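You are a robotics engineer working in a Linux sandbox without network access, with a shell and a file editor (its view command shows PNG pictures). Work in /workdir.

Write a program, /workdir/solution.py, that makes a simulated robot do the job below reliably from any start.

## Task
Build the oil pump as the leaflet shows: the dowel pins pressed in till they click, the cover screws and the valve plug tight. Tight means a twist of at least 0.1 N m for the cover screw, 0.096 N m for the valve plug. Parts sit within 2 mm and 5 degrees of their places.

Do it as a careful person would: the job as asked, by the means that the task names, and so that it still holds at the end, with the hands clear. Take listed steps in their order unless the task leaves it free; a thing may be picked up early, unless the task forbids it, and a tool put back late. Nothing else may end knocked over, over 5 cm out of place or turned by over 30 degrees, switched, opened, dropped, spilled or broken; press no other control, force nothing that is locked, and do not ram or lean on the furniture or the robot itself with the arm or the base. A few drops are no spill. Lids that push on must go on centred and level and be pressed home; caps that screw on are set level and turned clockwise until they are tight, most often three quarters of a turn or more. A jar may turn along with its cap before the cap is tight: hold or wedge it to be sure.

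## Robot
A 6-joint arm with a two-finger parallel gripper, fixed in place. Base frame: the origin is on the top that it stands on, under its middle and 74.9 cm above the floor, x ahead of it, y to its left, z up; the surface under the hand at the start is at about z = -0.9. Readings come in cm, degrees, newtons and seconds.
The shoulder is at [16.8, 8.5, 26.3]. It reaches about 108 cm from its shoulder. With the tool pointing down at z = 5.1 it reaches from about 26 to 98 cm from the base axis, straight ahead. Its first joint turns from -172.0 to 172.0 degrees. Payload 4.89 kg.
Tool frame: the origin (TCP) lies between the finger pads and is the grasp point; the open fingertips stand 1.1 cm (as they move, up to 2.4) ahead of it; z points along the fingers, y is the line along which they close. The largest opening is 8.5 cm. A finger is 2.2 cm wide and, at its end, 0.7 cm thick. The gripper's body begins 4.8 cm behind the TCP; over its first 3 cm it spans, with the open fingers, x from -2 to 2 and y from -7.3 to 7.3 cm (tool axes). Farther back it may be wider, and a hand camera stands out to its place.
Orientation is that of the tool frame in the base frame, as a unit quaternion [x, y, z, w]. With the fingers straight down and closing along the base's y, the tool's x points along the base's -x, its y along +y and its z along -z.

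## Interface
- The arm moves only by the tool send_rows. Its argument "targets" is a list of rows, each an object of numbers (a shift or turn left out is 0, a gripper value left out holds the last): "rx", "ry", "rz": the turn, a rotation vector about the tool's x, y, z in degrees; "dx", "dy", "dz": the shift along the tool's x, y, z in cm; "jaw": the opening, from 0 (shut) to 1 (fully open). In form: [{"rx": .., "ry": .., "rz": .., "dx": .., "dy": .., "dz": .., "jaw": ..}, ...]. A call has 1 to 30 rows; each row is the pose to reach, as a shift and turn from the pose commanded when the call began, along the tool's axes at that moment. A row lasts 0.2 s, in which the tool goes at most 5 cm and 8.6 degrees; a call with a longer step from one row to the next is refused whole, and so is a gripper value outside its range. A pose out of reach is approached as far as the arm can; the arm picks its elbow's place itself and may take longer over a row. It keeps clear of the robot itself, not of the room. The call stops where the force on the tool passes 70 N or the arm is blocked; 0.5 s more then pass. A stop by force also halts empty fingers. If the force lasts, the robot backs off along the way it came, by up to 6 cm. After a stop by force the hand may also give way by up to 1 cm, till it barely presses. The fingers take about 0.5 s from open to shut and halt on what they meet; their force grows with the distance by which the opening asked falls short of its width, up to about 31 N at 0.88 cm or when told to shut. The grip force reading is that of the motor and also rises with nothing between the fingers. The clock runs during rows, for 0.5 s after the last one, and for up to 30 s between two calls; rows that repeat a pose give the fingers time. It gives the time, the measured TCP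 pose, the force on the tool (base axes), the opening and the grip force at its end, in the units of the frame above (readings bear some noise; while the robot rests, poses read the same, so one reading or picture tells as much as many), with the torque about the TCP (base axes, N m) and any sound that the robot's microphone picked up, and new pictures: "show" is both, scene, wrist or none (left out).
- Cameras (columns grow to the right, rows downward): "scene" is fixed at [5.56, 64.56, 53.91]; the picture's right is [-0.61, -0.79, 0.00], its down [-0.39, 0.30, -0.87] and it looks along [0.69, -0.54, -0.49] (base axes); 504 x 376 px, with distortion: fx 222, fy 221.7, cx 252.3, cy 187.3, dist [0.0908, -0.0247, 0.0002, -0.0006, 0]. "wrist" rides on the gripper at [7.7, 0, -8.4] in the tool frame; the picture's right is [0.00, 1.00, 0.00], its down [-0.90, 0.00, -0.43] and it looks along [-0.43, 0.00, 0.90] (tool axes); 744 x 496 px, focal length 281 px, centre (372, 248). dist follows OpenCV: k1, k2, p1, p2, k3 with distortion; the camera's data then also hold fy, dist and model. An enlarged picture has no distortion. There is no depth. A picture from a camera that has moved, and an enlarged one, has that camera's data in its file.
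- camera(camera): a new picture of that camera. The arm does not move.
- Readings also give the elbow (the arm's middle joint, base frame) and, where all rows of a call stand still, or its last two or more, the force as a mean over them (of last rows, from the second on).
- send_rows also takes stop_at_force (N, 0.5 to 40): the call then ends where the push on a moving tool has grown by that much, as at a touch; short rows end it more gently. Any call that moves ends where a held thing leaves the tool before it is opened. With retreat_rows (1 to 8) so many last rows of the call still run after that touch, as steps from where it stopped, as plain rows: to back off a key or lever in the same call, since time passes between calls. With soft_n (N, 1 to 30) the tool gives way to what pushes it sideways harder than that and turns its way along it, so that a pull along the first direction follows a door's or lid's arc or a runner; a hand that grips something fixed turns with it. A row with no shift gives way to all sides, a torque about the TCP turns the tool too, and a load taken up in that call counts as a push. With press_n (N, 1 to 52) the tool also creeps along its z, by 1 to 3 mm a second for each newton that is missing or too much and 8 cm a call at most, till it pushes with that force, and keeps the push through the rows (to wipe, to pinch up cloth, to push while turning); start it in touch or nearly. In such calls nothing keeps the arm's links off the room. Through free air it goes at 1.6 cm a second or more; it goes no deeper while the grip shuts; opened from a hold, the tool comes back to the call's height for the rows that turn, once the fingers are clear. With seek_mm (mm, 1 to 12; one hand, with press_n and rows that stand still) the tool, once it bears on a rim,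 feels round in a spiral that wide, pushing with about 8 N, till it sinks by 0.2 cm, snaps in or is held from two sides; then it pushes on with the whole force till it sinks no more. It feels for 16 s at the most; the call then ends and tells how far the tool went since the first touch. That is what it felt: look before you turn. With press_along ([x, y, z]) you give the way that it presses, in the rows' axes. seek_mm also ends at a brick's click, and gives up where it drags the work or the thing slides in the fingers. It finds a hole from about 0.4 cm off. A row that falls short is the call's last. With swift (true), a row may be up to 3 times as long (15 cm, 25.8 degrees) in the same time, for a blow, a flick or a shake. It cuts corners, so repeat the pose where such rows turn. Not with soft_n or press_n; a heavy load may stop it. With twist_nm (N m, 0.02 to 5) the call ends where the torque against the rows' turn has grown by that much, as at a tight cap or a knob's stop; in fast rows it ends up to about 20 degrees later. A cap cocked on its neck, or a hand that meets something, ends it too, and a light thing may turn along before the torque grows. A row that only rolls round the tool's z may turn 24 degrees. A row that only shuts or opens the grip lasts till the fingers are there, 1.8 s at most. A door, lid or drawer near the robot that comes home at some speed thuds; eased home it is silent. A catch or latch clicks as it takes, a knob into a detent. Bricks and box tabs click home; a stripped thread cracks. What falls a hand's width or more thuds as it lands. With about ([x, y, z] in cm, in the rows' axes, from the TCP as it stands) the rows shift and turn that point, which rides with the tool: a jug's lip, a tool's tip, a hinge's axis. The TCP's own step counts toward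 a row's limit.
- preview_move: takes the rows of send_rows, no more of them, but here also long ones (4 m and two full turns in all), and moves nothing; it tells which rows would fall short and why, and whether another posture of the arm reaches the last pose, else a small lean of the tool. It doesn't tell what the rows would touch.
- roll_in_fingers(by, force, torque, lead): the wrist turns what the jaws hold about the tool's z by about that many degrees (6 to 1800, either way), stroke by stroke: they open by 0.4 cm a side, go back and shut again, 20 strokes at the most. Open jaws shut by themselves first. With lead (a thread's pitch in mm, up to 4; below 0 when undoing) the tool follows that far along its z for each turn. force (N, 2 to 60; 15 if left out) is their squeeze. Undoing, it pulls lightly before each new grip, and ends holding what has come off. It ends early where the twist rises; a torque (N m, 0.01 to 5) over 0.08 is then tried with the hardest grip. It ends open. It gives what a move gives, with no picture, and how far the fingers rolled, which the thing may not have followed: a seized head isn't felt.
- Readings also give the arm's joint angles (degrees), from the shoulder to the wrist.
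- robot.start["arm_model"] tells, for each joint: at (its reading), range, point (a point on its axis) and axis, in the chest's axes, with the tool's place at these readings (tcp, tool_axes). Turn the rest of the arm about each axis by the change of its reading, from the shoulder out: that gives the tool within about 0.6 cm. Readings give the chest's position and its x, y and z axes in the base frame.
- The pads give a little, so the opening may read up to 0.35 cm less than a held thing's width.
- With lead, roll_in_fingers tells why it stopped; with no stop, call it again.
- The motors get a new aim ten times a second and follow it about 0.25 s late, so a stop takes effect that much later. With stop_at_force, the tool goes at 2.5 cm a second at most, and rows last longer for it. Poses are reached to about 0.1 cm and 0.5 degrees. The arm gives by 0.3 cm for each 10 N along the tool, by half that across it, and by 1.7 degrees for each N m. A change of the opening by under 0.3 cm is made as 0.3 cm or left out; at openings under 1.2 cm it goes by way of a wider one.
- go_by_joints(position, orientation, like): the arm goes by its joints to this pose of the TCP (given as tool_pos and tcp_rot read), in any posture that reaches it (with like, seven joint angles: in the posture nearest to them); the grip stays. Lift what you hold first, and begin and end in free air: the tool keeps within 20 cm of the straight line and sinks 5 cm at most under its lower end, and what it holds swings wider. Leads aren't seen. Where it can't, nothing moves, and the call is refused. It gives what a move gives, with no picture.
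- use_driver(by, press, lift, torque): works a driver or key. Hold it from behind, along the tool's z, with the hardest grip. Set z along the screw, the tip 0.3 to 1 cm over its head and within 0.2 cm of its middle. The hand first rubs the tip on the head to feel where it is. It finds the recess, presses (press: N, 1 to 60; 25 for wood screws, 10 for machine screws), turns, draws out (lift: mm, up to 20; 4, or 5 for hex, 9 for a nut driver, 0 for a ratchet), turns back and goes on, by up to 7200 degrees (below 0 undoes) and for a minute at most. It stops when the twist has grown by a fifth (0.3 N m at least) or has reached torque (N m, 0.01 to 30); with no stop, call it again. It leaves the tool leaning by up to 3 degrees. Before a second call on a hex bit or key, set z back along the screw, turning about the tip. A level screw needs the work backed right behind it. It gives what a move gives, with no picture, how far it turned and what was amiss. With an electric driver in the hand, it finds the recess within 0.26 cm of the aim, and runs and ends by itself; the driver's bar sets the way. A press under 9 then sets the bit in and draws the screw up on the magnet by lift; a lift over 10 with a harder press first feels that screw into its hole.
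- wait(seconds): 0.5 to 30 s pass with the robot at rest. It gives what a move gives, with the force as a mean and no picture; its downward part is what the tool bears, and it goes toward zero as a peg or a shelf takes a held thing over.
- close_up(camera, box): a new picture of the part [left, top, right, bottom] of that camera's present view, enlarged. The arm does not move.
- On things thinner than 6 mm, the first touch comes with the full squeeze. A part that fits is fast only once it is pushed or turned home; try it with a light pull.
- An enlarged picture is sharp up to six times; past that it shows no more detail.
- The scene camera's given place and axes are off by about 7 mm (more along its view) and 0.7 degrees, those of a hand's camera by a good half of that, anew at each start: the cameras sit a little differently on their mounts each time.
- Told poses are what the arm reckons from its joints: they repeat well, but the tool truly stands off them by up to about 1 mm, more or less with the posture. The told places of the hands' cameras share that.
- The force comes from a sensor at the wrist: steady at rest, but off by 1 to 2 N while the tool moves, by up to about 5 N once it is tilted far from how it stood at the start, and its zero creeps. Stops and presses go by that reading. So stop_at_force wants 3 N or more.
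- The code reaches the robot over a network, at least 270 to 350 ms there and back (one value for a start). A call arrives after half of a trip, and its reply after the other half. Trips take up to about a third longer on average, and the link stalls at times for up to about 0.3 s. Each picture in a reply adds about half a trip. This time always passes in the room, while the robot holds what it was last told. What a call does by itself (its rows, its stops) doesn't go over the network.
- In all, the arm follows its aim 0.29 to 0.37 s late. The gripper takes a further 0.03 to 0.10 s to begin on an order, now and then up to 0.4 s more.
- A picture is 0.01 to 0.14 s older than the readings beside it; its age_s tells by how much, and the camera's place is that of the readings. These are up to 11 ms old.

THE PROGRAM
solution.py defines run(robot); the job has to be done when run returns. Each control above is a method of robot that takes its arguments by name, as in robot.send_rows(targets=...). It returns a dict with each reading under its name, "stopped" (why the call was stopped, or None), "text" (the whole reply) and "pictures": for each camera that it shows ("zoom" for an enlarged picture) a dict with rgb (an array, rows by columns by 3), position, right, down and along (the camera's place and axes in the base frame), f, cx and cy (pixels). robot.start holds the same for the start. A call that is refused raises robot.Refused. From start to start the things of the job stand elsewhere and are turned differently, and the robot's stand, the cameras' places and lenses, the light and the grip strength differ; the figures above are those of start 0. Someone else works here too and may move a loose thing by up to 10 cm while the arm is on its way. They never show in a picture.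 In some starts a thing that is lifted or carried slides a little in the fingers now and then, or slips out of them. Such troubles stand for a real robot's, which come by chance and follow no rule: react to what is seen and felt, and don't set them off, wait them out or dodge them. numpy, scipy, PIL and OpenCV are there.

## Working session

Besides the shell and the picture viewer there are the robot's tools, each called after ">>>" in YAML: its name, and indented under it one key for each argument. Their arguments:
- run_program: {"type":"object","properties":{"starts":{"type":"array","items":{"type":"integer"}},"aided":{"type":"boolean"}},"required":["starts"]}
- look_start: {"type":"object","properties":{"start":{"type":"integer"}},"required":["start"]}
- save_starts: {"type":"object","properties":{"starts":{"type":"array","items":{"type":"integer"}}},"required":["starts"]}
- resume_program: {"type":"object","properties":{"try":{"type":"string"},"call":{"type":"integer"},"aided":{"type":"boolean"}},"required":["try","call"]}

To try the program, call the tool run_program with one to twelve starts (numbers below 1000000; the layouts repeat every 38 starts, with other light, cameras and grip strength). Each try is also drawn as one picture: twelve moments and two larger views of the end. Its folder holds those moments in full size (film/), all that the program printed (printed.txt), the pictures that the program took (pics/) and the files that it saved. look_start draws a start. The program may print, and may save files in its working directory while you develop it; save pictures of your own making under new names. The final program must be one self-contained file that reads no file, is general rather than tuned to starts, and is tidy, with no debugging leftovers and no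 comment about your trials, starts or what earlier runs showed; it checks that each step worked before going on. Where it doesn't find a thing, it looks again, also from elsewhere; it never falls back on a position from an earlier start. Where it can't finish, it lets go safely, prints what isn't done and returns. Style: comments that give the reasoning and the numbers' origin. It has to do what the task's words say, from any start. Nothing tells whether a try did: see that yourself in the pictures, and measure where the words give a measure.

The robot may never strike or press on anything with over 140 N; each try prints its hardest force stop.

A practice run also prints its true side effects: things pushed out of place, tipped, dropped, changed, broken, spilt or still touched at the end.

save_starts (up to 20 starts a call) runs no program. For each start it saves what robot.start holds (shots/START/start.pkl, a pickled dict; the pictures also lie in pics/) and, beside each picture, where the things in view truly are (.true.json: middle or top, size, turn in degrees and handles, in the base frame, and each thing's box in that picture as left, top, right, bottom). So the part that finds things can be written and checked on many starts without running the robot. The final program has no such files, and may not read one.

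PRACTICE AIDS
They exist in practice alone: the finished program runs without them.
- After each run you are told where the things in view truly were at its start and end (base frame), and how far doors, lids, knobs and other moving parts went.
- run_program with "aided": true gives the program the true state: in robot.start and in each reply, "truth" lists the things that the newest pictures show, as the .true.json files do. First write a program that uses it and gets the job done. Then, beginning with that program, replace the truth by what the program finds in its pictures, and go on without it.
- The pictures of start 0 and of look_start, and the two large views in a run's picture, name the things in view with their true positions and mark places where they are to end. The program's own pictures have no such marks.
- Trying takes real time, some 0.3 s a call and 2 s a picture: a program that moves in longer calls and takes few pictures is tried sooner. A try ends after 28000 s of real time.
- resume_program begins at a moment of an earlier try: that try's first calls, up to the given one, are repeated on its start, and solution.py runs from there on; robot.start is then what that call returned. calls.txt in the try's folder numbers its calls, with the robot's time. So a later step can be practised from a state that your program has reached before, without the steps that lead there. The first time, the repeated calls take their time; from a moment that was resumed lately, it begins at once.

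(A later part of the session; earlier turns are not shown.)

```bash
cd /workdir && cat src/40_things.py src/50_scout.py
```

```text
# ------------------------------------------------------------------------------------------------
# The things of the job
# ------------------------------------------------------------------------------------------------

# The pump's frame: the origin is the pocket's middle on the top face, x points to the valve tower.
SCREW_HOLES = [polar(3.8, angle) for angle in (90, 215, 325)]
DOWEL_HOLES = [polar(3.6, angle) for angle in (25, 155)]
SHAFT = np.array([0.282, 0.0, 0.0])
VALVE_MOUTH = np.array([8.077, 0.0, 0.787])
PUMP_HEIGHT, PLATE_TOP, COVER_THICKNESS = 6.02, -5.22, 0.63
STAND_HEIGHT, STAND_DEPTH, DRIVER_TIP = 4.2, 3.31, 4.75
LEAFLET_LEAN = 28.0


@dataclass(frozen=True)
class Grip:
    """A stretch of a part's axis by which it can be held, and its width there."""
    width: float
    low: float
    high: float
    flats: tuple = ()  # headings in the part's frame along which the jaws may close; none if round
    by_ends: bool = False  # end to end instead: low and high then span the end faces


@dataclass(eq=False)
class Kind:
    name: str
    shape: Shape
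    period: float = 0.0    # of its symmetry about its own z; 0 if it is round
    flips: bool = False    # whether its two ends are alike
    grips: tuple = ()      # the best first
    tilts: tuple = (0,)    # of its axis when it rests on something flat
    odd_tilts: tuple = ()  # the same when it leans on something or has fallen
    tints: tuple = (-9, 9)  # the range of log(blue / red) in its colour, against the bench's


@dataclass(eq=False)
class Thing:
    kind: Kind
    pose: np.ndarray
    fitted: bool = False
    tried: tuple = ()  # tool poses of the grasps made on it where it now is
    sunk_to: float = None  # the height in its own frame below which it is hidden in a hole

    @property
    def shape(self):
        return self.kind.shape if self.sunk_to is None else self.kind.shape.above(self.sunk_to)

    def corners(self):
        return carried(self.pose, self.kind.shape.corners)

    def covers(self, spot, margin):
        outline = cv2.convexHull(np.float32(self.corners()[:, :2]))
        return cv2.pointPolygonTest(outline, spot[:2].tolist(), True) > -margin

    def solids(self):
        return [carried(self.pose, solid) for solid in self.kind.shape.solids]


def flange_outline():
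    points = np.vstack([circle(0.95, hole) for hole in SCREW_HOLES + DOWEL_HOLES] + [circle(3.51)])
    return points[ConvexHull(points).vertices]


def outer_lobes(widened=0.0):
    """The outer rotor's bore: a circle into which five round lobes stand."""
    off = np.radians(wrap(np.arange(0, 360, 3), 72))
    square = (0.926 - widened) ** 2 - (2.221 * np.sin(off)) ** 2
    to_lobe = np.where(square > 0, 2.221 * np.cos(off) - np.sqrt(np.abs(square)), np.inf)
    return circle(1, count=120) * np.minimum(1.914 + widened, to_lobe)[:, None]


def inner_lobes():
    angles = np.linspace(0, 2 * np.pi, 96, endpoint=False)
    radii = 1.204 - 0.289 * np.cos(4 * angles) + 0.052 * np.cos(8 * angles)
    return circle(1, count=96) * radii[:, None]


def bevelled(outline, bottom, top, bevel):
    return [(bottom, outline), (top - bevel, outline), (top, inset(outline, bevel))]


def with_pump_holes(shape):
    shape.hole((0, 0), 0, 2.533, 0.11).hole(VALVE_MOUTH, VALVE_MOUTH[2], 0.74, 0.144)
    for hole in SCREW_HOLES:
        shape.hole(hole, 0, 0.307, 0.11)
    for hole in DOWEL_HOLES:
        shape.hole(hole, 0, 0.418, 0.11)
    return shape


def pump_face_shape():
    """The sharp edges at the pump's top, on which the camera is calibrated."""
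    shape = Shape(0.08).loft([(-0.075, flange_outline()), (0, inset(flange_outline(), 0.075))])
    return with_pump_holes(shape.turned([(0.687, 1.4), (0.787, 1.3)], centre=VALVE_MOUTH))


def pump_shape():
    plate = rectangle(18.97, 12.5, (2.285, 0.25))
    shape = Shape(0.2).loft(bevelled(plate, -PUMP_HEIGHT, PLATE_TOP, 0.145), cornered=True)
    for bolt in itertools.product((-6.11, 10.68), (-4.9, 5.4)):
        shape.turned([(PLATE_TOP, 0.8), (-5.1, 0.8)], centre=bolt)
        shape.turned([(-5.1, 0.55), (-4.65, 0.55)], centre=bolt)
    shape.loft(bevelled(flange_outline(), PLATE_TOP, 0, 0.075))
    shape.turned([(PLATE_TOP, 1.7), (-4.4, 1.4), (0.687, 1.4), (0.787, 1.3)], [1, 0, 1, 1], VALVE_MOUTH)
    for duct in rectangle(3.6, 2.2, (5.2, 0)), rectangle(1.8, 1.5, (5.3, -1.7)):
        shape.loft([(PLATE_TOP, duct), (-2.2, duct)], [0, 0.3])
    return with_pump_holes(shape)


def cover_shape():
    """The origin is on the underside, under the knob that takes the shaft's end."""
    shape = Shape(0.15).loft(bevelled(flange_outline() - SHAFT[:2], 0, COVER_THICKNESS, 0.08))
    shape.turned([(COVER_THICKNESS, 1.39), (2.65, 1.39), (2.85, 1.19)])
    for holes, radius in (SCREW_HOLES, 0.35), (DOWEL_HOLES, 0.45):
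        for hole in holes:
            shape.hole(hole - SHAFT, COVER_THICKNESS, radius, 0.08)
    return shape


def driver_shape():
    section = circle(1, count=48)  # the handle's section is a rounded square, a little oblong
    section = section / (np.abs(section) ** 2.73).sum(1)[:, None] ** (1 / 2.73) * (1.029, 0.971)
    profile = [(-0.45, 1.19), (-0.2, 1.34), (0.1, 1.34), (0.635, 1.243), (1.3, 1.49), (2.1, 1.625),
               (3.0, 1.652), (3.85, 1.646), (4.25, 1.477), (4.48, 1.12), (4.63, 0.6)]
    colour_changes = [z in (0.635, 3.85) for z, _ in profile]
    shape = Shape(0.12).loft([(z, radius * section) for z, radius in profile], colour_changes)
    return shape.turned([(-4.75, 0.1), (-4.2, 0.3), (-0.45, 0.3)], [0, 0, 0])


def leaflet_shape():
    """An A3 sheet that leans back; the origin is the middle of its lower edge."""
    return Shape(1.0).loft([(z, rectangle(42, 0.3, (0, z * np.tan(np.radians(LEAFLET_LEAN)))))
                            for z in np.linspace(0, 26.5, 19)], [1] + 17 * [0] + [1])


def block_shape(size_x, size_y, height, holes):
    shape = Shape(0.2).loft(bevelled(rectangle(size_x, size_y), 0, height, 0.08), cornered=True)
    for x, y, radius in holes:
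        shape.hole((x, y), height, radius, 0.07)
    return shape


PUMP_FACE = pump_face_shape()
TOWER_TOP = PUMP_FACE.above(0.5)
PUMP = Kind("pump body", pump_shape(), 360)
LEAFLET = Kind("leaflet", leaflet_shape(), 360)
TUB = Kind("grease tub", Shape(1.0).turned([(0, 9), (13, 9)]))
STAND = Kind("screwdriver stand", block_shape(9, 9, STAND_HEIGHT, [(0, 0, 0.37)]), 90)
ROTOR_BLOCK = Kind("rotor block", block_shape(16, 10, 2.88, [(4, 0, 0.637)]), 360)
SCREW_BLOCK = Kind("screw block", block_shape(20, 10, 1.7, [
    (-7.5, 2.5, 0.424), (-2.5, 2.5, 0.424), (2.5, 2.5, 0.73), (7.5, 2.5, 0.626),
    (-7.5, -2.5, 0.3), (-2.5, -2.5, 0.3), (2.5, -2.5, 0.3), (7.5, -2.5, 0.765)]), 360)

STEEL, BRASS, BLUE = (-0.15, 0.55), (-9, -0.2), (0.8, 9)
OUTER_ROTOR = Kind(
    "outer rotor",
    Shape(0.15).turned([(-1.174, 2.4), (-1.074, 2.5), (1.074, 2.5), (1.174, 2.4)])
    .loft([(1.094, outer_lobes()), (1.174, outer_lobes(0.08))], hollow=True),
    72, True, (Grip(5.0, -1.07, 1.07),), (0,), (12, 24, 36, 90))
INNER_ROTOR = Kind(
    "inner rotor",
    Shape(0.1).turned([(-2.8, 0.452), (-2.6, 0.6), (-1.17, 0.6)], [1, 0, 1])
    .turned([(1.17, 0.6), (2.6, 0.6), (2.8, 0.452)], [1, 0, 1])
    .loft([(-1.17, inset(inner_lobes(), 0.1))] + bevelled(inner_lobes(), -1.07, 1.17, 0.1)),
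    90, True, (Grip(1.2, 1.3, 2.6), Grip(5.6, -0.45, 0.45, by_ends=True)),
    (0, 90), (30, 46, 60, 74), STEEL)
DOWEL = Kind(
    "dowel pin",
    Shape(0.07).turned([(-1.11, 0.277), (-0.91, 0.385), (0.91, 0.385), (1.11, 0.277)], [1, 0, 0, 1]),
    0, True, (Grip(0.77, -0.91, 0.91), Grip(2.22, -0.27, 0.27, by_ends=True)),
    (90,), (0, 35, 50, 63, 76), STEEL)
COVER = Kind("cover", cover_shape(), 360, False, (Grip(2.8, 0.9, 2.65),), (0,), (8, 16, 24))
SCREW = Kind(
    "cover screw",
    Shape(0.07).turned([(-1.1, 0.18), (-1.0, 0.28), (0.69, 0.28)], [0.5, 0, 0])
    .turned([(0.69, 0.536), (0.973, 0.536), (1.1, 0.435)], [1, 0, 0.5]).drawn(circle(0.3), 1.1),
    0, False, (Grip(1.06, 0.69, 0.97), Grip(0.56, -1.0, 0.6), Grip(2.2, -0.18, 0.18, by_ends=True)),
    (80,), (0, 35, 51, 66, 94, 108, 124, 140, 180), BRASS)
PLUNGER = Kind(
    "relief plunger",
    Shape(0.07).turned([(-1.0, 0.58), (-0.856, 0.7), (-0.47, 0.7), (0.47, 0.7), (0.856, 0.7),
                        (1.0, 0.58)], [1, 0.3, 1, 1, 0.3, 1]),
    0, True, (Grip(1.4, -0.85, 0.85), Grip(2.0, -0.55, 0.55, by_ends=True)),
    (0, 90), (25, 45, 68), STEEL)
SPRING = Kind(
    "relief spring",
    Shape(0.07).turned([(-1.05, 0.54), (-0.99, 0.59), (0.99, 0.59), (1.05, 0.54)], [0, 0, 0, 0])
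    .drawn(circle(0.41), 1.05),
    0, True, (Grip(1.18, -1.0, 1.0), Grip(2.1, -0.55, 0.55, by_ends=True)),
    (0, 90), (25, 45, 68), BLUE)
PLUG = Kind(
    "valve plug",
    Shape(0.09).turned([(-1.03, 0.68), (-0.93, 0.78), (-0.278, 0.78)], [1, 0, 0])
    .turned([(-0.278, 1.15), (-0.05, 1.15)])
    .loft(bevelled(circle(1.1, count=6), -0.05, 1.03, 0.06), cornered=True),
    60, False, (Grip(1.9, 0.05, 0.97, tuple(range(30, 360, 60))),
                Grip(2.1, 0.05, 0.97),  # off its flats, the jaws turn it as they close
                Grip(1.56, -0.93, -0.4), Grip(2.06, -0.65, 0.65, by_ends=True)),
    (0, 93), (25, 50, 72, 120, 180), BRASS)
DRIVER = Kind(
    "screwdriver", driver_shape(),
    180, False, (Grip(3.2, 2.4, 3.2, (90, 270)), Grip(3.4, 2.0, 3.6)),
    (88,), (35, 50, 64, 76, 100, 115))

WANTED = {OUTER_ROTOR: 1, INNER_ROTOR: 1, DOWEL: 2, COVER: 1, SCREW: 3, PLUNGER: 1, SPRING: 1,
          PLUG: 1, DRIVER: 1}


class Bench:
    """What has been found on the bench."""

    # The plate that the arm stands on, raised on its pedestal.
    ARM_BASE = np.c_[rectangle(38, 25, (-1, 0)), np.full(4, 10.5)]

    def __init__(self):
        self.clear()

    def clear(self):
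        self.floor = 0.0    # the arm stands on the bench, so its top is within 1 cm of this
        self.unseen = 28.0  # the height up to which things may stand that have not been found yet
        self.things = []

    def all(self, *kinds):
        return [thing for thing in self.things if thing.kind in kinds]

    def loose(self, kind):
        return [thing for thing in self.all(kind) if not thing.fitted]

    def add(self, kind, pose):
        self.things.append(Thing(kind, pose))
        return self.things[-1]

    def forget(self, *things):
        self.things = [thing for thing in self.things if thing not in things]

    def pose_of(self, kind):
        return self.all(kind)[0].pose

    @property
    def pump(self):
        return self.pose_of(PUMP)

    def terrain(self, room, without=()):
        solids = [self.ARM_BASE]
        for thing in self.things:
            if thing.kind is LEAFLET:  # it is light and known less well, and its easel is behind it
                around = np.c_[rectangle(3, 7, (0, 2)), np.full(4, 1.0)]
                solids += [carried(thing.pose, np.vstack(solid[:, None] + around))
                           for solid in LEAFLET.shape.solids]
            elif thing not in without:
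                solids += thing.solids()
        if room == TRAVEL_ROOM:  # anywhere but within the 26 cm that the shoulder sweeps
            solids += [np.array([SHOULDER * X + polar(radius, azimuth + side, self.unseen)
                                 for radius in (26, 130) for side in (0, 20)])
                       for azimuth in range(0, 360, 20)]
        return Terrain(self.floor, solids, room)


# ------------------------------------------------------------------------------------------------
# Carrying the camera about
# ------------------------------------------------------------------------------------------------

@functools.lru_cache(maxsize=None)
def cameras_round_origin(distance, slant):
    sights = [(0, 0)] + list(itertools.product(range(0, 360, 30), slant * np.array([0.35, 0.7, 1])))
    return np.array([turn(UP, azimuth) @ turn(Y, zenith) @ shift(z=distance) @ turn(X, 180)
                     @ turn(UP, roll) for azimuth, zenith in sights for roll in range(0, 360, 30)])


class Rover:
    """Takes the hand from place to place over the bench, and takes the pictures."""

    def __init__(self, arm, bench):
        self.arm, self.bench = arm, bench
        self.mount = np.eye(4)  # how the camera truly sits, against its told pose
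        self.lens = arm.robot.start["pictures"]["wrist"]
        self.hold = None

    def load(self):
        return [carried(self.hold.inner, self.hold.thing.kind.shape.corners[::3])] if self.hold else []

    def terrain(self, room):
        return self.bench.terrain(room, [self.hold.thing] if self.hold else [])

    def headroom(self, poses, opening=0.0):
        """How far each pose is above the least height for travelling."""
        opening = self.arm.opening if self.hold else opening
        return self.terrain(TRAVEL_ROOM).clearance(poses, opening, self.load()) - TRAVEL_HEIGHT

    def travel(self, goal, opening=0.0):
        """Goes to the goal clear of everything. Empty jaws take the opening; shut, they hide least."""
        arm = self.arm
        arm.ease_off()
        terrain, widest = self.terrain(TRAVEL_ROOM), max(arm.opening, opening)
        sunk = -terrain.gap(carried(arm.aim, fingertips(arm.opening)))
        if sunk > 0 and not self.hold:  # the jaws must not shut again on what they have let go
            arm.lift(sunk + 0.5)
        for stops in [goal], [upright(arm.aim), upright(goal), goal]:
            legs = [route(a, b, terrain, widest, self.load()) for a, b in zip([arm.aim] + stops, stops)]
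            if all(legs) and arm.would_reach(sum(legs, [])):
                return arm.glide(sum(legs, []), None if self.hold else opening)
        raise NoWay("there is no free way to a pose")

    def approach(self, goal, opening=0.0):
        """Travels to over the goal and feels its way down, as something may have been put there."""
        headroom = self.headroom(goal, opening)[0]
        if np.isinf(headroom):
            raise NoWay("a pose is out of reach")
        if not (self.hold and apart(self.arm.aim, goal) < 1.5 and turned_by(self.arm.aim, goal) < 8):
            self.travel(raised(goal, max(0.5, -headroom)), opening)
        if self.arm.feel(goal, 6, step=1.0):
            raise Setback("the hand met something on its way down")

    def view(self, picture):
        hand = [prism(outline, (low - 0.05, high + 0.05))
                for outline, low, high in hand_parts(self.arm.opening)[:-2]]
        return View(picture, self.mount, [carried(self.arm.pose, part) for part in hand])

    def mask_load(self, view):
        for solid in self.hold.thing.kind.shape.solids if self.hold else []:
            view.paint(view.usable, carried(self.arm.pose @ self.hold.inner, 1.04 * solid), 0)

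    def wide_view(self):
        return self.view(self.arm.robot.camera(camera="wrist")["pictures"]["wrist"])

    def enlarged(self, box):
        return self.arm.robot.close_up(camera="wrist", box=[int(side) for side in box])["pictures"]["zoom"]

    def close_view(self, target, width):
        """A picture of so many cm round the target; more than six times enlarged is no sharper."""
        whole = np.array(self.lens["rgb"].shape[1::-1])
        local = carried(inverse(self.arm.pose @ CAMERA @ self.mount), target)
        size = whole * np.clip(self.lens["f"] * width / local[2] / whole[0], 1 / 6, 1)
        corner = np.clip((whole - size) / 2 + self.lens["f"] * local[:2] / local[2], 0, whole - size)
        return self.view(self.enlarged([*corner, *(corner + size)]))

    def sharp_view(self):
        """The two thirds of the picture that the hand leaves free, pieced together at three times
        the size."""
        height, width = self.lens["rgb"].shape[:2]
        focal, centre = 3 * self.lens["f"], 3 * np.array([self.lens["cx"], self.lens["cy"]])
        rgb = np.zeros((2 * height, 3 * width, 3), np.uint8)
        for left, top in itertools.product((0, width, 2 * width), (0, height)):
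            corner = np.array([left, top])
            tile = self.enlarged(np.r_[np.floor(corner / 3), np.ceil((corner + (width, height)) / 3)])
            scale = focal / tile["f"]
            offset = centre - corner - 0.5 - scale * (np.array([tile["cx"], tile["cy"]]) - 0.5)
            piece = cv2.warpAffine(np.float32(tile["rgb"]), np.c_[scale * np.eye(2), offset],
                                   (width, height), borderMode=cv2.BORDER_REPLICATE)
            if left or top:  # each piece is exposed by itself, so it is matched to its neighbour
                seam = (rgb[top - 1, left:left + width], piece[0]) if top else (
                    rgb[:height, left - 1], piece[:, 0])
                piece *= np.median((seam[0] + 1.0) / (seam[1] + 1))
            rgb[top:top + height, left:left + width] = np.minimum(piece + 0.5, 255)
        return self.view(tile | {"rgb": rgb, "f": focal, "cx": centre[0], "cy": centre[1]})

    def views_of(self, target, size, count=3, distance=22.0, earlier=(), without=(), aside=0.0,
                 slant=40):
        """Pictures of a thing of this radius from directions that nothing blocks, up to slant off
        the plumb line and 40 degrees apart if that can be had.

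        The camera aims low, so that the thing shows above the fingertips; with aside it also aims
        so many degrees to one side, and takes a new roll."""
        cameras = np.vstack([cameras_round_origin(distance + more, slant) for more in (0, 4, 10)])
        poses = (frame(target) @ cameras @ turn(X, -min(heading((distance, size)), 16))
                 @ turn(Y, aside) @ inverse(CAMERA))
        poses = poses[axis_of(poses)[:, 2] < -0.6]
        poses = poses[self.headroom(poses) > 0]
        eyes = place_of(poses @ CAMERA)
        sights = unit(eyes - target)
        spots = target + np.c_[circle(min(size, 0.7), count=6), np.full(6, 0.15)]
        rays = spots[:, None] + sights[:, None, None] * np.geomspace(0.3, distance, 30)[:, None]
        hidden = (self.bench.terrain(0, without).gap(rays) < 0).mean(1)
        drawback = 500 * hidden + 12 * length(eyes - target)  # costs count as degrees of joint travel
        views = list(earlier)
        for _ in range(min(count + 12, len(poses))):
            steps = np.abs(joints_for(poses) - np.nan_to_num(joints_for(self.arm.aim)))
            cost = drawback + (steps * (2, 2, 1.5, 1, 1, 1)).max(1)
            for view in views:
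                spread = np.degrees(np.arccos(np.clip(sights @ unit(view.eye - target), -1, 1)))
                cost += 8 * np.maximum(40 - spread, 0)
                if aside:
                    cost += 150 * (poses[:, :3, 1] @ view.pose[:3, 0])
            drawback[cost.argmin()] = np.inf
            try:
                self.travel(poses[cost.argmin()])
            except NoWay:
                continue
            views.append(self.close_view(target, 3 * size + 3))
            self.mask_load(views[-1])
            if len(views) == len(earlier) + count:
                break
        if len(views) == len(earlier):
            raise Setback("the camera cannot be brought near")
        return views

    def overlook(self, position, target, yaws):
        """Holds the camera high over position, or as near to it as the arm gets, with the target in
        the middle of the picture's free part, which is 13 degrees off the fingers' direction."""
        offset = (position - SHOULDER) * (1, 1, 0)
        easiest = position - offset + 55 * unit(offset)
        now = np.nan_to_num(joints_for(self.arm.aim))
        for share, rise in itertools.product((0, 0.2, 0.4, 0.6, 0.8, 1), (0, 4, 8, 12)):
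            eye = position + share * (easiest - position) + rise * UP
            sight = unit(target - eye)
            swing = turn(unit(np.cross(-UP, sight)), angle_between(-UP, sight))
            poses = np.array([frame(eye) @ swing @ hand_down((0, 0, 0), yaw, 13) @ frame(-place_of(CAMERA))
                              for yaw in yaws])
            for pose in sorted(poses[self.headroom(poses) > 0],
                               key=lambda pose: np.abs(joints_for(pose) - now).max()):
                with suppress(NoWay):
                    return self.travel(pose)
        raise Setback("the camera cannot be brought over the bench")
```

```bash
cd /workdir && cat src/52_match.py src/55_survey.py
```

```text
# ------------------------------------------------------------------------------------------------
# Recognising things
# ------------------------------------------------------------------------------------------------

# Close pictures show about 0.6 to 0.9 of a true thing's edges, and up to 0.4 of a wrong one's.
SURE, LIKELY = 0.55, 0.42


def search_scale(kind):
    """Pixels per cm at which a kind is searched for."""
    return float(np.clip(17 / kind.shape.size, 4.5, 15))


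@functools.lru_cache(maxsize=None)
def attitudes_of(kind, tilts):
    """Rotations that cover these tilts in steps of three pixels, each with the height at which the
    thing's origin then is over what it rests on."""
    def angles(span, radius):
        return np.linspace(0, span, max(1, round(np.radians(span) * radius * search_scale(kind) / 3)),
                           endpoint=False)

    rotations = [turn(UP, yaw) @ turn(Y, tilt) @ turn(UP, spin)
                 for tilt in tilts for spin in angles(kind.period, kind.shape.girth * (0.6 if tilt % 180 else 1))
                 for yaw in angles(0 if tilt % 180 == 0 else 180 if kind.flips and tilt == 90 else 360,
                                   kind.shape.size)]
    return [(rotation, -carried(rotation, kind.shape.corners)[:, 2].min()) for rotation in rotations]


def freedom_of(kind):
    return LEVEL_FREEDOM if not kind.grips else FULL_FREEDOM if kind.period else ROUND_FREEDOM


def best_fit(kind, views, spot, reach, grounds, tilts=None, least=0.0):
    """The (agreement, pose) of a kind that rests on one of these heights within reach of the spot.
    What scores under least in the coarse search is not looked at closely."""
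    attitudes = attitudes_of(kind, tilts or kind.tilts)
    middle = np.mean(grounds) + np.mean([height for _, height in attitudes])
    attitudes = [(rotation, np.add(grounds, height - middle)) for rotation, height in attitudes]
    scale = search_scale(kind)
    found = search(kind.shape, views, shift(spot[0], spot[1], middle), reach, scale, attitudes, keep=4)
    fits = [(0.0, found[0][1])]
    for score, pose in found:
        if score > max(least, 0.85 * found[0][0]):
            pose = refine(kind.shape, views, pose, freedom_of(kind), np.geomspace(2 / scale, 0.04, 5))
            fits.append((agreement(kind.shape, views, pose), pose))
    return max(fits, key=lambda fit: fit[0])


def block_near(kind, views, centre, reach):
    """The (agreement, pose) of a wooden block within reach of a level frame on the bench."""
    spins = [(turn(UP, yaw), [0.0]) for yaw in range(0, min(kind.period, 180), 5)]
    _, rough = search(kind.shape, views, centre, reach, 2, spins)[0]
    return best_fit(kind, views, place_of(rough), 3, [place_of(centre)[2]])


def seated_fit(kind, shape, views, pose):
    """The (agreement, pose) of a part that is at the pose or stands up to 2 cm proud of it."""
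    spins = [(rotation, np.arange(-0.6, 2.01, 0.1)) for rotation, _ in attitudes_of(kind, (0,))]
    found = [pose] + [pose for _, pose in search(shape, views, pose, 0.4, 2 * search_scale(kind), spins, keep=2)]
    found = [refine(shape, views, pose, freedom_of(kind), stiffness=5) for pose in found]
    return max(((agreement(shape, views, pose), pose) for pose in found), key=lambda fit: fit[0])


def slid_poses(kind, view, tool, inner):
    """A coarse search for a held thing among the slides and swivels that the pads allow."""
    def steps(reach, size):
        return np.arange(-(reach // size), reach // size + 1) * size

    shape, scale = kind.shape, min(30, 3.5 * search_scale(kind))
    facing = TopView(view, frame(place_of(tool @ inner), view.pose[:3, :3]), 2 * shape.size + 2, scale)
    responses, found = facing.responses(), []
    sight = place_of(inner - CAMERA) * (1, 0, 1)  # along it, a slide shows only as a change of size
    reach, swing = 0.7 + 0.25 * shape.size, 45 / shape.size
    slides = np.array([frame(across * np.cross(Y, unit(sight)) + along * unit(sight))
                       for across in steps(reach, 2 / scale)
                       for along in steps(reach, 2 / scale * length(sight) / shape.size)])
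    for swivel, spin in itertools.product(
            steps(swing, np.degrees(2.5 / scale / shape.size)),
            steps(min(kind.period / 2, swing), np.degrees(3 / scale / shape.girth))):
        turned = frame(place_of(inner), (turn(Y, swivel) @ inner @ turn(UP, spin))[:3, :3])
        points, ways, weights = shape.template(tool @ turned, view.eye)
        poses = tool @ slides @ turned
        pixels, directions = facing.strokes(poses, points, ways)
        columns, rows = np.moveaxis(np.clip(np.rint(pixels).astype(int), 0, 2 * facing.half), -1, 0)
        shown = np.maximum(facing.usable[rows, columns] @ weights, 0.5 * weights.sum())
        scores = responses[directions, rows, columns] @ weights / shown - 0.03 * length(place_of(slides))
        found += [(scores[k], poses[k]) for k in np.argsort(scores)[-5:]]
    return [pose for _, pose in distinct(found, 12, 0.3, 15 / shape.size)]


def in_fingers(kind, view, tool, inner):
    """The (agreement, pose) of a held thing. Of two fits that are about as good, the one that has
    slid less is taken."""
    def merit(fit):
        slid = 0.1 * apart(fit[1], was) + 0.004 * angle_between(axis_of(fit[1]), axis_of(was))
        return fit[0] - slid + 0.03 * (slid < 0.03)

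    was, (x, y, z) = tool @ inner, inner[:3, :3]  # the tool's axes in the thing's frame
    play = np.array([np.r_[y, 0 * y], np.r_[0 * x, x], np.r_[0 * z, z]]
                    + [FULL_FREEDOM[2]] * bool(kind.period))
    poses = [refine(kind.shape, [view], pose, play, np.geomspace(0.2, 0.05, 8), stiffness=2)
             for pose in slid_poses(kind, view, tool, inner)]
    poses += [moved(was, 0.1 * way) for way in (0 * X, *view.pose[:3, :2].T, *-view.pose[:3, :2].T)]
    poses = [refine(kind.shape, [view], pose, freedom_of(kind), stiffness=ONE_VIEW) for pose in poses]
    return max(((agreement(kind.shape, [view], pose), pose) for pose in poses), key=merit)


def rests_on(terrain, kind, pose):
    """Whether a pose is possible: neither sunk into what is there nor hovering over it."""
    corners = carried(pose, kind.shape.corners)
    core = corners + 0.3 * (corners.mean(0) - corners) * (1, 1, 0)
    return np.percentile(core[:, 2] - terrain.height(core), 10) > -0.35 and terrain.gap(corners) < 0.6


def in_sight(view, points, terrain):
    """Which of the points the picture shows, with nothing known in between."""
    ways = unit(view.eye - points)
    seen = view.shows(points)
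    for along in np.geomspace(0.25, 30, 18):
        ahead = points + along * ways
        seen &= ahead[..., 2] > terrain.height(ahead)
    return seen


def views_on(views, spot, terrain, count=4):
    """The views that show a spot best: unhindered, large and from different directions."""
    around = spot + np.c_[np.vstack([circle(0.3, count=4), circle(0.7, count=8)]), np.zeros(12)]
    around = around[around[:, 2] > terrain.height(around)] if terrain.gap(spot[None]) > 0 else spot[None]
    shares = np.array([in_sight(view, np.vstack([around, spot]), terrain).mean() for view in views])
    merits = {view: 2 * share + 0.4 * np.log(view.scale_at(spot))
              for view, share in zip(views, shares) if share > 0.6 * shares.max()}
    chosen = []
    while merits and len(chosen) < count:
        chosen.append(max(merits, key=lambda view: merits[view] + min(
            [angle_between(view.eye - spot, other.eye - spot) for other in chosen] + [45]) / 60))
        del merits[chosen[-1]]
    return chosen


def strange_spots(views, bench, centre, reach):
    """Places within reach (x, y) of a level frame where the views show edges of all directions that
    belong to no known thing, the most striking first."""
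    terrain = bench.terrain(0)
    xs, ys = np.meshgrid(*(np.arange(-r, r, 0.25) for r in reach))
    points = carried(centre, np.dstack([xs, ys, 0 * xs]))
    points[..., 2] = terrain.height(points) + 0.6
    total = count = 0
    for view in views:
        scale = view.focal / (view.eye[2] - bench.floor)
        known = np.zeros(view.usable.shape, np.uint8)
        for thing in bench.things:
            edges = carried(thing.pose, thing.kind.shape.edges(thing.pose, view.eye)[0])
            for pixel in view.project(edges[view.shows(edges)]):
                cv2.circle(known, np.rint(pixel).astype(int), round(0.2 * scale), 1, -1)
            if thing.kind is LEAFLET or (thing.kind.grips and not thing.fitted):
                for solid in thing.solids():
                    view.paint(known, solid, 1)
        field = edge_field(view.rgb, view.usable > known, max(0.9, scale / 25))
        size, real, imaginary = cv2.split(cv2.blur(cv2.blur(np.float32(np.dstack(
            [np.abs(field), field.real, field.imag])), (round(1.3 * scale),) * 2), (round(scale),) * 2))
        seen = in_sight(view, points, terrain)
        total += seen * np.sqrt(view.sample(size - np.hypot(real, imaginary), points).clip(0))
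        count += seen
    score = ndimage.gaussian_filter(total / (count + 0.5), 1) ** 2
    score -= np.median(score[count > 0])  # what the camera's grain gives everywhere
    score[length((points - place_of(bench.pump))[..., :2]) < 2.3] = 0  # the ports in the pocket
    return [points[spot] for spot in peaks(score, 13, 0.05)]


def tint_of(views, pose):
    """How much bluer than red the middle of a thing is, as a logarithm."""
    points = carried(pose, np.outer(np.linspace(-0.6, 0.8, 15), UP))[None]
    red, _, blue = np.median(np.vstack([view.sample(view.rgb, points)[0] for view in views]), 0) + 5
    return np.log(blue / red)


# ------------------------------------------------------------------------------------------------
# Finding things
# ------------------------------------------------------------------------------------------------

def is_blue(rgb):
    red, green, blue = np.moveaxis(rgb, -1, 0)
    return (blue > 1.4 * red + 6) & (blue > 1.15 * green)


def is_red(rgb):
    red, green, blue = np.moveaxis(rgb, -1, 0)
    return (red > 1.7 * green + 6) & (green < 1.45 * blue + 10)


def peaks(values, spacing, least):
    """The (row, column) of each local maximum, the highest first."""
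    spots = np.argwhere((values == ndimage.maximum_filter(values, spacing)) & (values > least))
    found = []
    for spot in sorted(map(tuple, spots), key=lambda spot: -values[spot]):
        if all(length(np.subtract(spot, other)) > spacing / 2 for other in found):
            found.append(spot)
    return found


def patches(views, z, has_colour, width):
    """Places on a level where the views agree on a patch of a colour about so wide. What has that
    colour at another height, like the leaflet's drawings, falls elsewhere in each view."""
    tops = [TopView(view, shift(45, 0, z), (65, 100), 2) for view in views]
    votes = sum(has_colour(top.rgb) & top.usable for top in tops)
    share = (votes / np.maximum(sum(top.usable for top in tops), 2)) ** 2
    share = ndimage.gaussian_filter(share, 0.6 * width)
    return [tops[0].points[spot] for spot in peaks(share, int(2 * width), 0.04)]


def leaflet_in(views, side):
    """The leaflet's likeliest pose on the +y side of a level frame: the one whose outline has bright
    paper inside and something darker outside."""
    sheet = turn(X, 90 - LEAFLET_LEAN) @ shift(y=15)
    rim = np.vstack([np.linspace(a, b, 10)[1:-1] for a, b in
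                     zip(rectangle(2, 2), np.roll(rectangle(2, 2), 1, 0))])
    inside, outside = (carried(sheet, np.c_[rim * (21 + by, 15 + by), 0 * rim[:, 0]]) for by in (-1.3, 1.3))
    places = np.array([shift(x, y) for x in np.arange(-30, 40, 1.25) for y in np.arange(10, 55, 1.25)])
    papers = [np.log(np.float32(ndimage.grey_closing(view.rgb.min(2), 9)) + 15) for view in views]
    best = []
    for yaw in range(-45, 46, 3):
        poses, score = side @ places @ turn(UP, yaw), 0
        for view, paper in zip(views, papers):
            within, without = carried(poses, inside), carried(poses, outside)
            contrast = view.sample(paper, within) - view.sample(paper, without)
            score += (np.tanh(3 * contrast) * view.shows(within) * view.shows(without)).mean(1)
        best.append((score.max(), poses[score.argmax()]))
    return max(best, key=lambda item: item[0])[1]


class Scout:
    """Finds the things on the bench and keeps the bench's list of them up to date."""

    def __init__(self, rover):
        self.rover, self.bench = rover, rover.bench
        self.bench_tint = 0.0
        self.driver_yaw = 0.0  # as it stood at first, and is to stand at the end

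    @property
    def work_area(self):
        return self.bench.pump @ shift(5, 0, -PUMP_HEIGHT)

    def survey(self):
        """Works its way down: each step finds the things that the next must keep clear of."""
        views = self.find_pump() + self.find_leaflet()
        self.bench.unseen = 11.0  # the screwdriver in its stand
        self.calibrate()
        sharp = self.overview(1)
        red, _, blue = np.median([view.rgb[::20, ::20] for view in sharp], (0, 1, 2)) + 5
        self.bench_tint = np.log(blue / red)
        self.find_fixtures(sharp, views)
        self.bench.unseen = 7.0  # the inner rotor on end; this stays, as parts may be moved
        self.sort_out(sharp, self.work_area, (55, 36))

    def find_pump(self):
        """Looks out for the blue base plate and checks each such patch against the pump's edges."""
        wide, ahead = [], heading(place_of(self.rover.arm.pose))
        for radius, azimuths in (52, (0, -25, 25)), (66, (55, 18, -18, -55)), (45, (-100, 100)):
            for azimuth in np.add(ahead, azimuths):
                with suppress(Setback):
                    self.rover.overlook(polar(radius, azimuth, 52), polar(radius + 8, azimuth),
                                        [azimuth + 180])
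                    wide.append(self.rover.wide_view())
            for spot in patches(wide, self.bench.floor, is_blue, 12)[:3]:
                with suppress(Setback):
                    guess = frame(spot + (0, 0, PUMP_HEIGHT - 0.5))
                    views = self.rover.views_of(spot, 12, 2, 48.0)
                    spins = [(turn(UP, yaw), [0.0]) for yaw in range(0, 360, 4)]
                    score, pose = search(PUMP.shape, views, guess, 8, 2.5, spins)[0]
                    if score > 0.3:
                        self.bench.add(PUMP, pose)
                        return wide
        raise Setback("the pump body was not found")

    def find_leaflet(self):
        """The leaflet is the one tall thing near. It faces the worker, who reads the plate's label
        from -y, so the other side of the pump is looked at first."""
        for quarter in 0, 90, -90, 180:
            side = self.bench.pump @ shift(z=-PUMP_HEIGHT) @ turn(UP, quarter)
            views = []
            for x in -12, 22, 5:
                with suppress(Setback):
                    self.rover.overlook(carried(side, (x, -2, 48)), carried(side, (5, 33, 12)),
                                        heading(side[:3, 1]) + np.arange(0, 360, 45))
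                    views.append(self.rover.wide_view())
                if len(views) > 1:
                    pose = refine(LEAFLET.shape, views, leaflet_in(views, side), LEVEL_FREEDOM[:3], (1.5, 1, 0.7))
                    if agreement(LEAFLET.shape, views, pose, 0.8) > 0.5:
                        self.bench.add(LEAFLET, pose)
                        return views
        raise Setback("the leaflet was not found")

    def calibrate(self):
        """Fits the camera's mount and the pump's pose together, to pictures that differ in
        direction, distance and roll and that have the pump off their middle."""
        pump, = self.bench.all(PUMP)
        views = []
        for distance, aside in (42.0, -5), (20.0, 22), (22.0, -22), (16.0, 3), (18.0, -12), (17.0, 12), (40.0, 5):
            views = self.rover.views_of(carried(pump.pose, (2.5, 0, 0.8)), 6, 1, distance, views,
                                        aside=aside)
        spins = [(turn(UP, yaw), [0.0]) for yaw in np.arange(-6, 6.1, 1.5)]
        apparent = [search(PUMP_FACE, [view], pump.pose, 2.5, 10, spins)[0][1] for view in views]
        apparent = [refine(PUMP_FACE, [view], pose, LEVEL_FREEDOM, (0.3, 0.2, 0.12))
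                    for view, pose in zip(views, apparent)]
        marks = np.array(SCREW_HOLES + DOWEL_HOLES + [VALVE_MOUTH])

        def misses(change):
            pose = nudged(pump.pose, np.r_[0, 0, change[6:]])
            return np.r_[np.ravel([view.project(carried(pose, marks), nudged(view.pose, change))
                                   - view.project(carried(seen, marks))
                                   for view, seen in zip(views, apparent)]), 3 * change[:6]]

        change = least_squares(misses, np.zeros(10), loss="soft_l1", f_scale=2).x
        for view in views:
            view.remount(nudged(self.rover.mount, change))
        pose = refine(PUMP_FACE, views, nudged(pump.pose, np.r_[0, 0, change[6:]]), LEVEL_FREEDOM,
                      (0.1, 0.06, 0.05, 0.04, 0.04, 0.04), stiffness=0.01, with_mount=True)
        if agreement(PUMP_FACE, views, pose) < LIKELY:
            raise Setback("the pump's edges do not agree between the pictures")
        pump.pose, self.rover.mount = pose, np.linalg.inv(views[0].told) @ views[0].pose
        self.bench.floor = place_of(pose)[2] - PUMP_HEIGHT

    def overview(self, spread):
        """Six sharp pictures from round the work area, so that every nook shows in some of them."""
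        area, views = self.work_area, []
        for x, y in spread * np.array([(-27, -10), (-27, 12), (0, 12), (27, 12), (27, -10), (0, -14)]):
            with suppress(Setback):
                self.rover.overlook(carried(area, (x, y, 44)), carried(area, (0.7 * x, y * (1 - 1 / spread), 0)),
                                    heading(area[:3, 1]) + np.array([0, 180]))
                views.append(self.rover.sharp_view())
        return views

    def find_fixtures(self, views, wide):
        floor = self.bench.floor
        for kind in ROTOR_BLOCK, SCREW_BLOCK:
            self.bench.add(kind, block_near(kind, views, self.work_area, (45, 25))[1])
        fits = [best_fit(STAND, views, spot, 3, [floor])  # under the screwdriver's red cap
                for spot in patches(views, floor + 9.5, is_red, 3)[:8]]
        if not fits:
            raise Setback("the screwdriver was not found")
        self.bench.add(STAND, max(fits, key=lambda fit: fit[0])[1])
        _, driver = self.driver_in_stand(views)
        self.driver_yaw = heading(self.bench.add(DRIVER, driver).pose[:3, 0])
        for spot in patches(views + wide, floor + 11.5, is_red, 12):  # the tub's red lid
            if all(length((spot - place_of(thing.pose))[:2]) > 15 for thing in self.bench.things):
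                self.bench.add(TUB, shift(spot[0], spot[1], floor))

    def driver_in_stand(self, views):
        hole = carried(self.bench.pose_of(STAND), (0, 0, STAND_HEIGHT - STAND_DEPTH))
        return best_fit(DRIVER, views, hole, 1, [hole[2]], (0,))

    def follow_stand(self):
        """Finds the stand anew, as it is loose too, and the screwdriver if that is missing and in it."""
        stand, = self.bench.all(STAND)
        views = self.rover.views_of(place_of(stand.pose), 12, 3, 32.0, without=[stand])
        merit, pose = block_near(STAND, views, stand.pose, 12)
        if merit > agreement(STAND.shape, views, stand.pose):
            stand.pose = pose
        if DRIVER in self.missing():
            merit, pose = self.driver_in_stand(views)
            if merit > LIKELY:
                self.bench.add(DRIVER, pose)

    def missing(self):
        return [kind for kind, count in WANTED.items() if len(self.bench.all(kind)) < count]

    def recognise(self, kinds, views, spot, reach, terrain, odd=False):
        """The (merit, kind, pose) that fits best near the spot, going by edges and by colour."""
        grounds = terrain.height(spot + np.c_[np.vstack([circle(0.5), circle(1.3)]), np.zeros(80)])
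        grounds = np.unique(grounds[grounds <= max(spot[2], grounds.min())].round(1))
        fits = []
        for kind in kinds:
            tilts = kind.odd_tilts if odd else kind.tilts
            merit, pose = best_fit(kind, views, spot, reach or kind.shape.size + 0.2, grounds, tilts, 0.25)
            tint = tint_of(views, pose) - self.bench_tint
            off_colour = max(kind.tints[0] - tint, tint - kind.tints[1], 0)
            fits.append((merit * np.exp(-(off_colour / 0.3) ** 2) * rests_on(terrain, kind, pose), kind, pose))
        return max(fits, key=lambda fit: fit[0])

    def sort_out(self, views, centre, reach):
        """Takes a close look at whatever the views show that may be a missing part."""
        def known(spot, things):
            return any(thing.covers(spot, 0.4) for thing in things if thing.kind.grips and not thing.fitted)

        terrain, guesses = self.bench.terrain(0), {}
        for spot in strange_spots(views, self.bench, centre, reach)[:40]:
            best = views_on(views, spot, terrain)
            if len(best) > 1 and not known(spot, [guess for guess in guesses if guesses[guess] > LIKELY]):
                merit, kind, pose = self.recognise(self.missing(), best, spot, None, terrain)
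                guesses[Thing(kind, pose) if merit > 0.25 else Thing(INNER_ROTOR, frame(spot))] = merit
        in_vain = []
        for guess in sorted(guesses, key=guesses.get, reverse=True):
            spot = place_of(guess.pose)
            if not self.missing() or len(in_vain) == 6:
                break
            if not known(spot, self.bench.things) and all(length(spot - other) > 1.5 for other in in_vain):
                with suppress(Setback):
                    if not self.examine(spot, guess.kind.shape.size):
                        in_vain.append(spot)

    def examine(self, spot, size):
        views, terrain = self.rover.views_of(spot, size + 0.5), self.bench.terrain(0)
        fits = [self.recognise(self.missing(), views, spot, None, terrain)]
        if fits[0][0] < SURE:
            fits.append(self.recognise(self.missing(), views, spot, None, terrain, odd=True))
        merit, kind, pose = max(fits, key=lambda fit: fit[0])
        return merit > LIKELY and self.bench.add(kind, pose)

    def find(self, kind, near=None):
        """A loose thing of the kind. If none is known, looks round the place where it was last,
        then over the whole bench, and behind the things that may hide it."""
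        def look_round(spot):
            self.sort_out(self.rover.views_of(spot, 11, 5, 30.0), frame(spot), (16, 16))

        def look_over(spread):
            self.sort_out(self.overview(spread), self.work_area, (55 * spread, 36 * spread))

        looks = [(self.follow_stand,)] * (kind is DRIVER) + [(look_round, near)] * (near is not None)
        looks += [(look_round, carried(self.bench.pump, (2.5, 0, -3))), (look_over, 1)]
        looks += [(look_round, place_of(thing.pose)) for thing in self.bench.all(STAND, ROTOR_BLOCK)]
        for look, *where in looks + [(look_over, 1.4)]:
            if not self.bench.loose(kind):
                with suppress(Setback):
                    look(*where)
        if not self.bench.loose(kind):
            raise Lost(f"no {kind.name} was found")
        return self.bench.loose(kind)[-1]

    def locate(self, thing):
        """Measures a thing's pose from close by; false if it is no longer there."""
        kind, spot = thing.kind, place_of(thing.pose)
        views = self.rover.views_of(spot, kind.shape.size + 0.5, without=[thing])
        terrain = self.bench.terrain(0, [thing])
        pose = refine(thing.shape, views, thing.pose, freedom_of(kind))
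        fits = [(agreement(thing.shape, views, pose), kind, pose)]
        fits += [self.recognise([kind], views, spot, 2.0, terrain, odd) for odd in (False, True)]
        merit, _, pose = max(fits, key=lambda fit: fit[0])
        if merit > LIKELY:
            thing.pose = pose
        return merit > LIKELY
```

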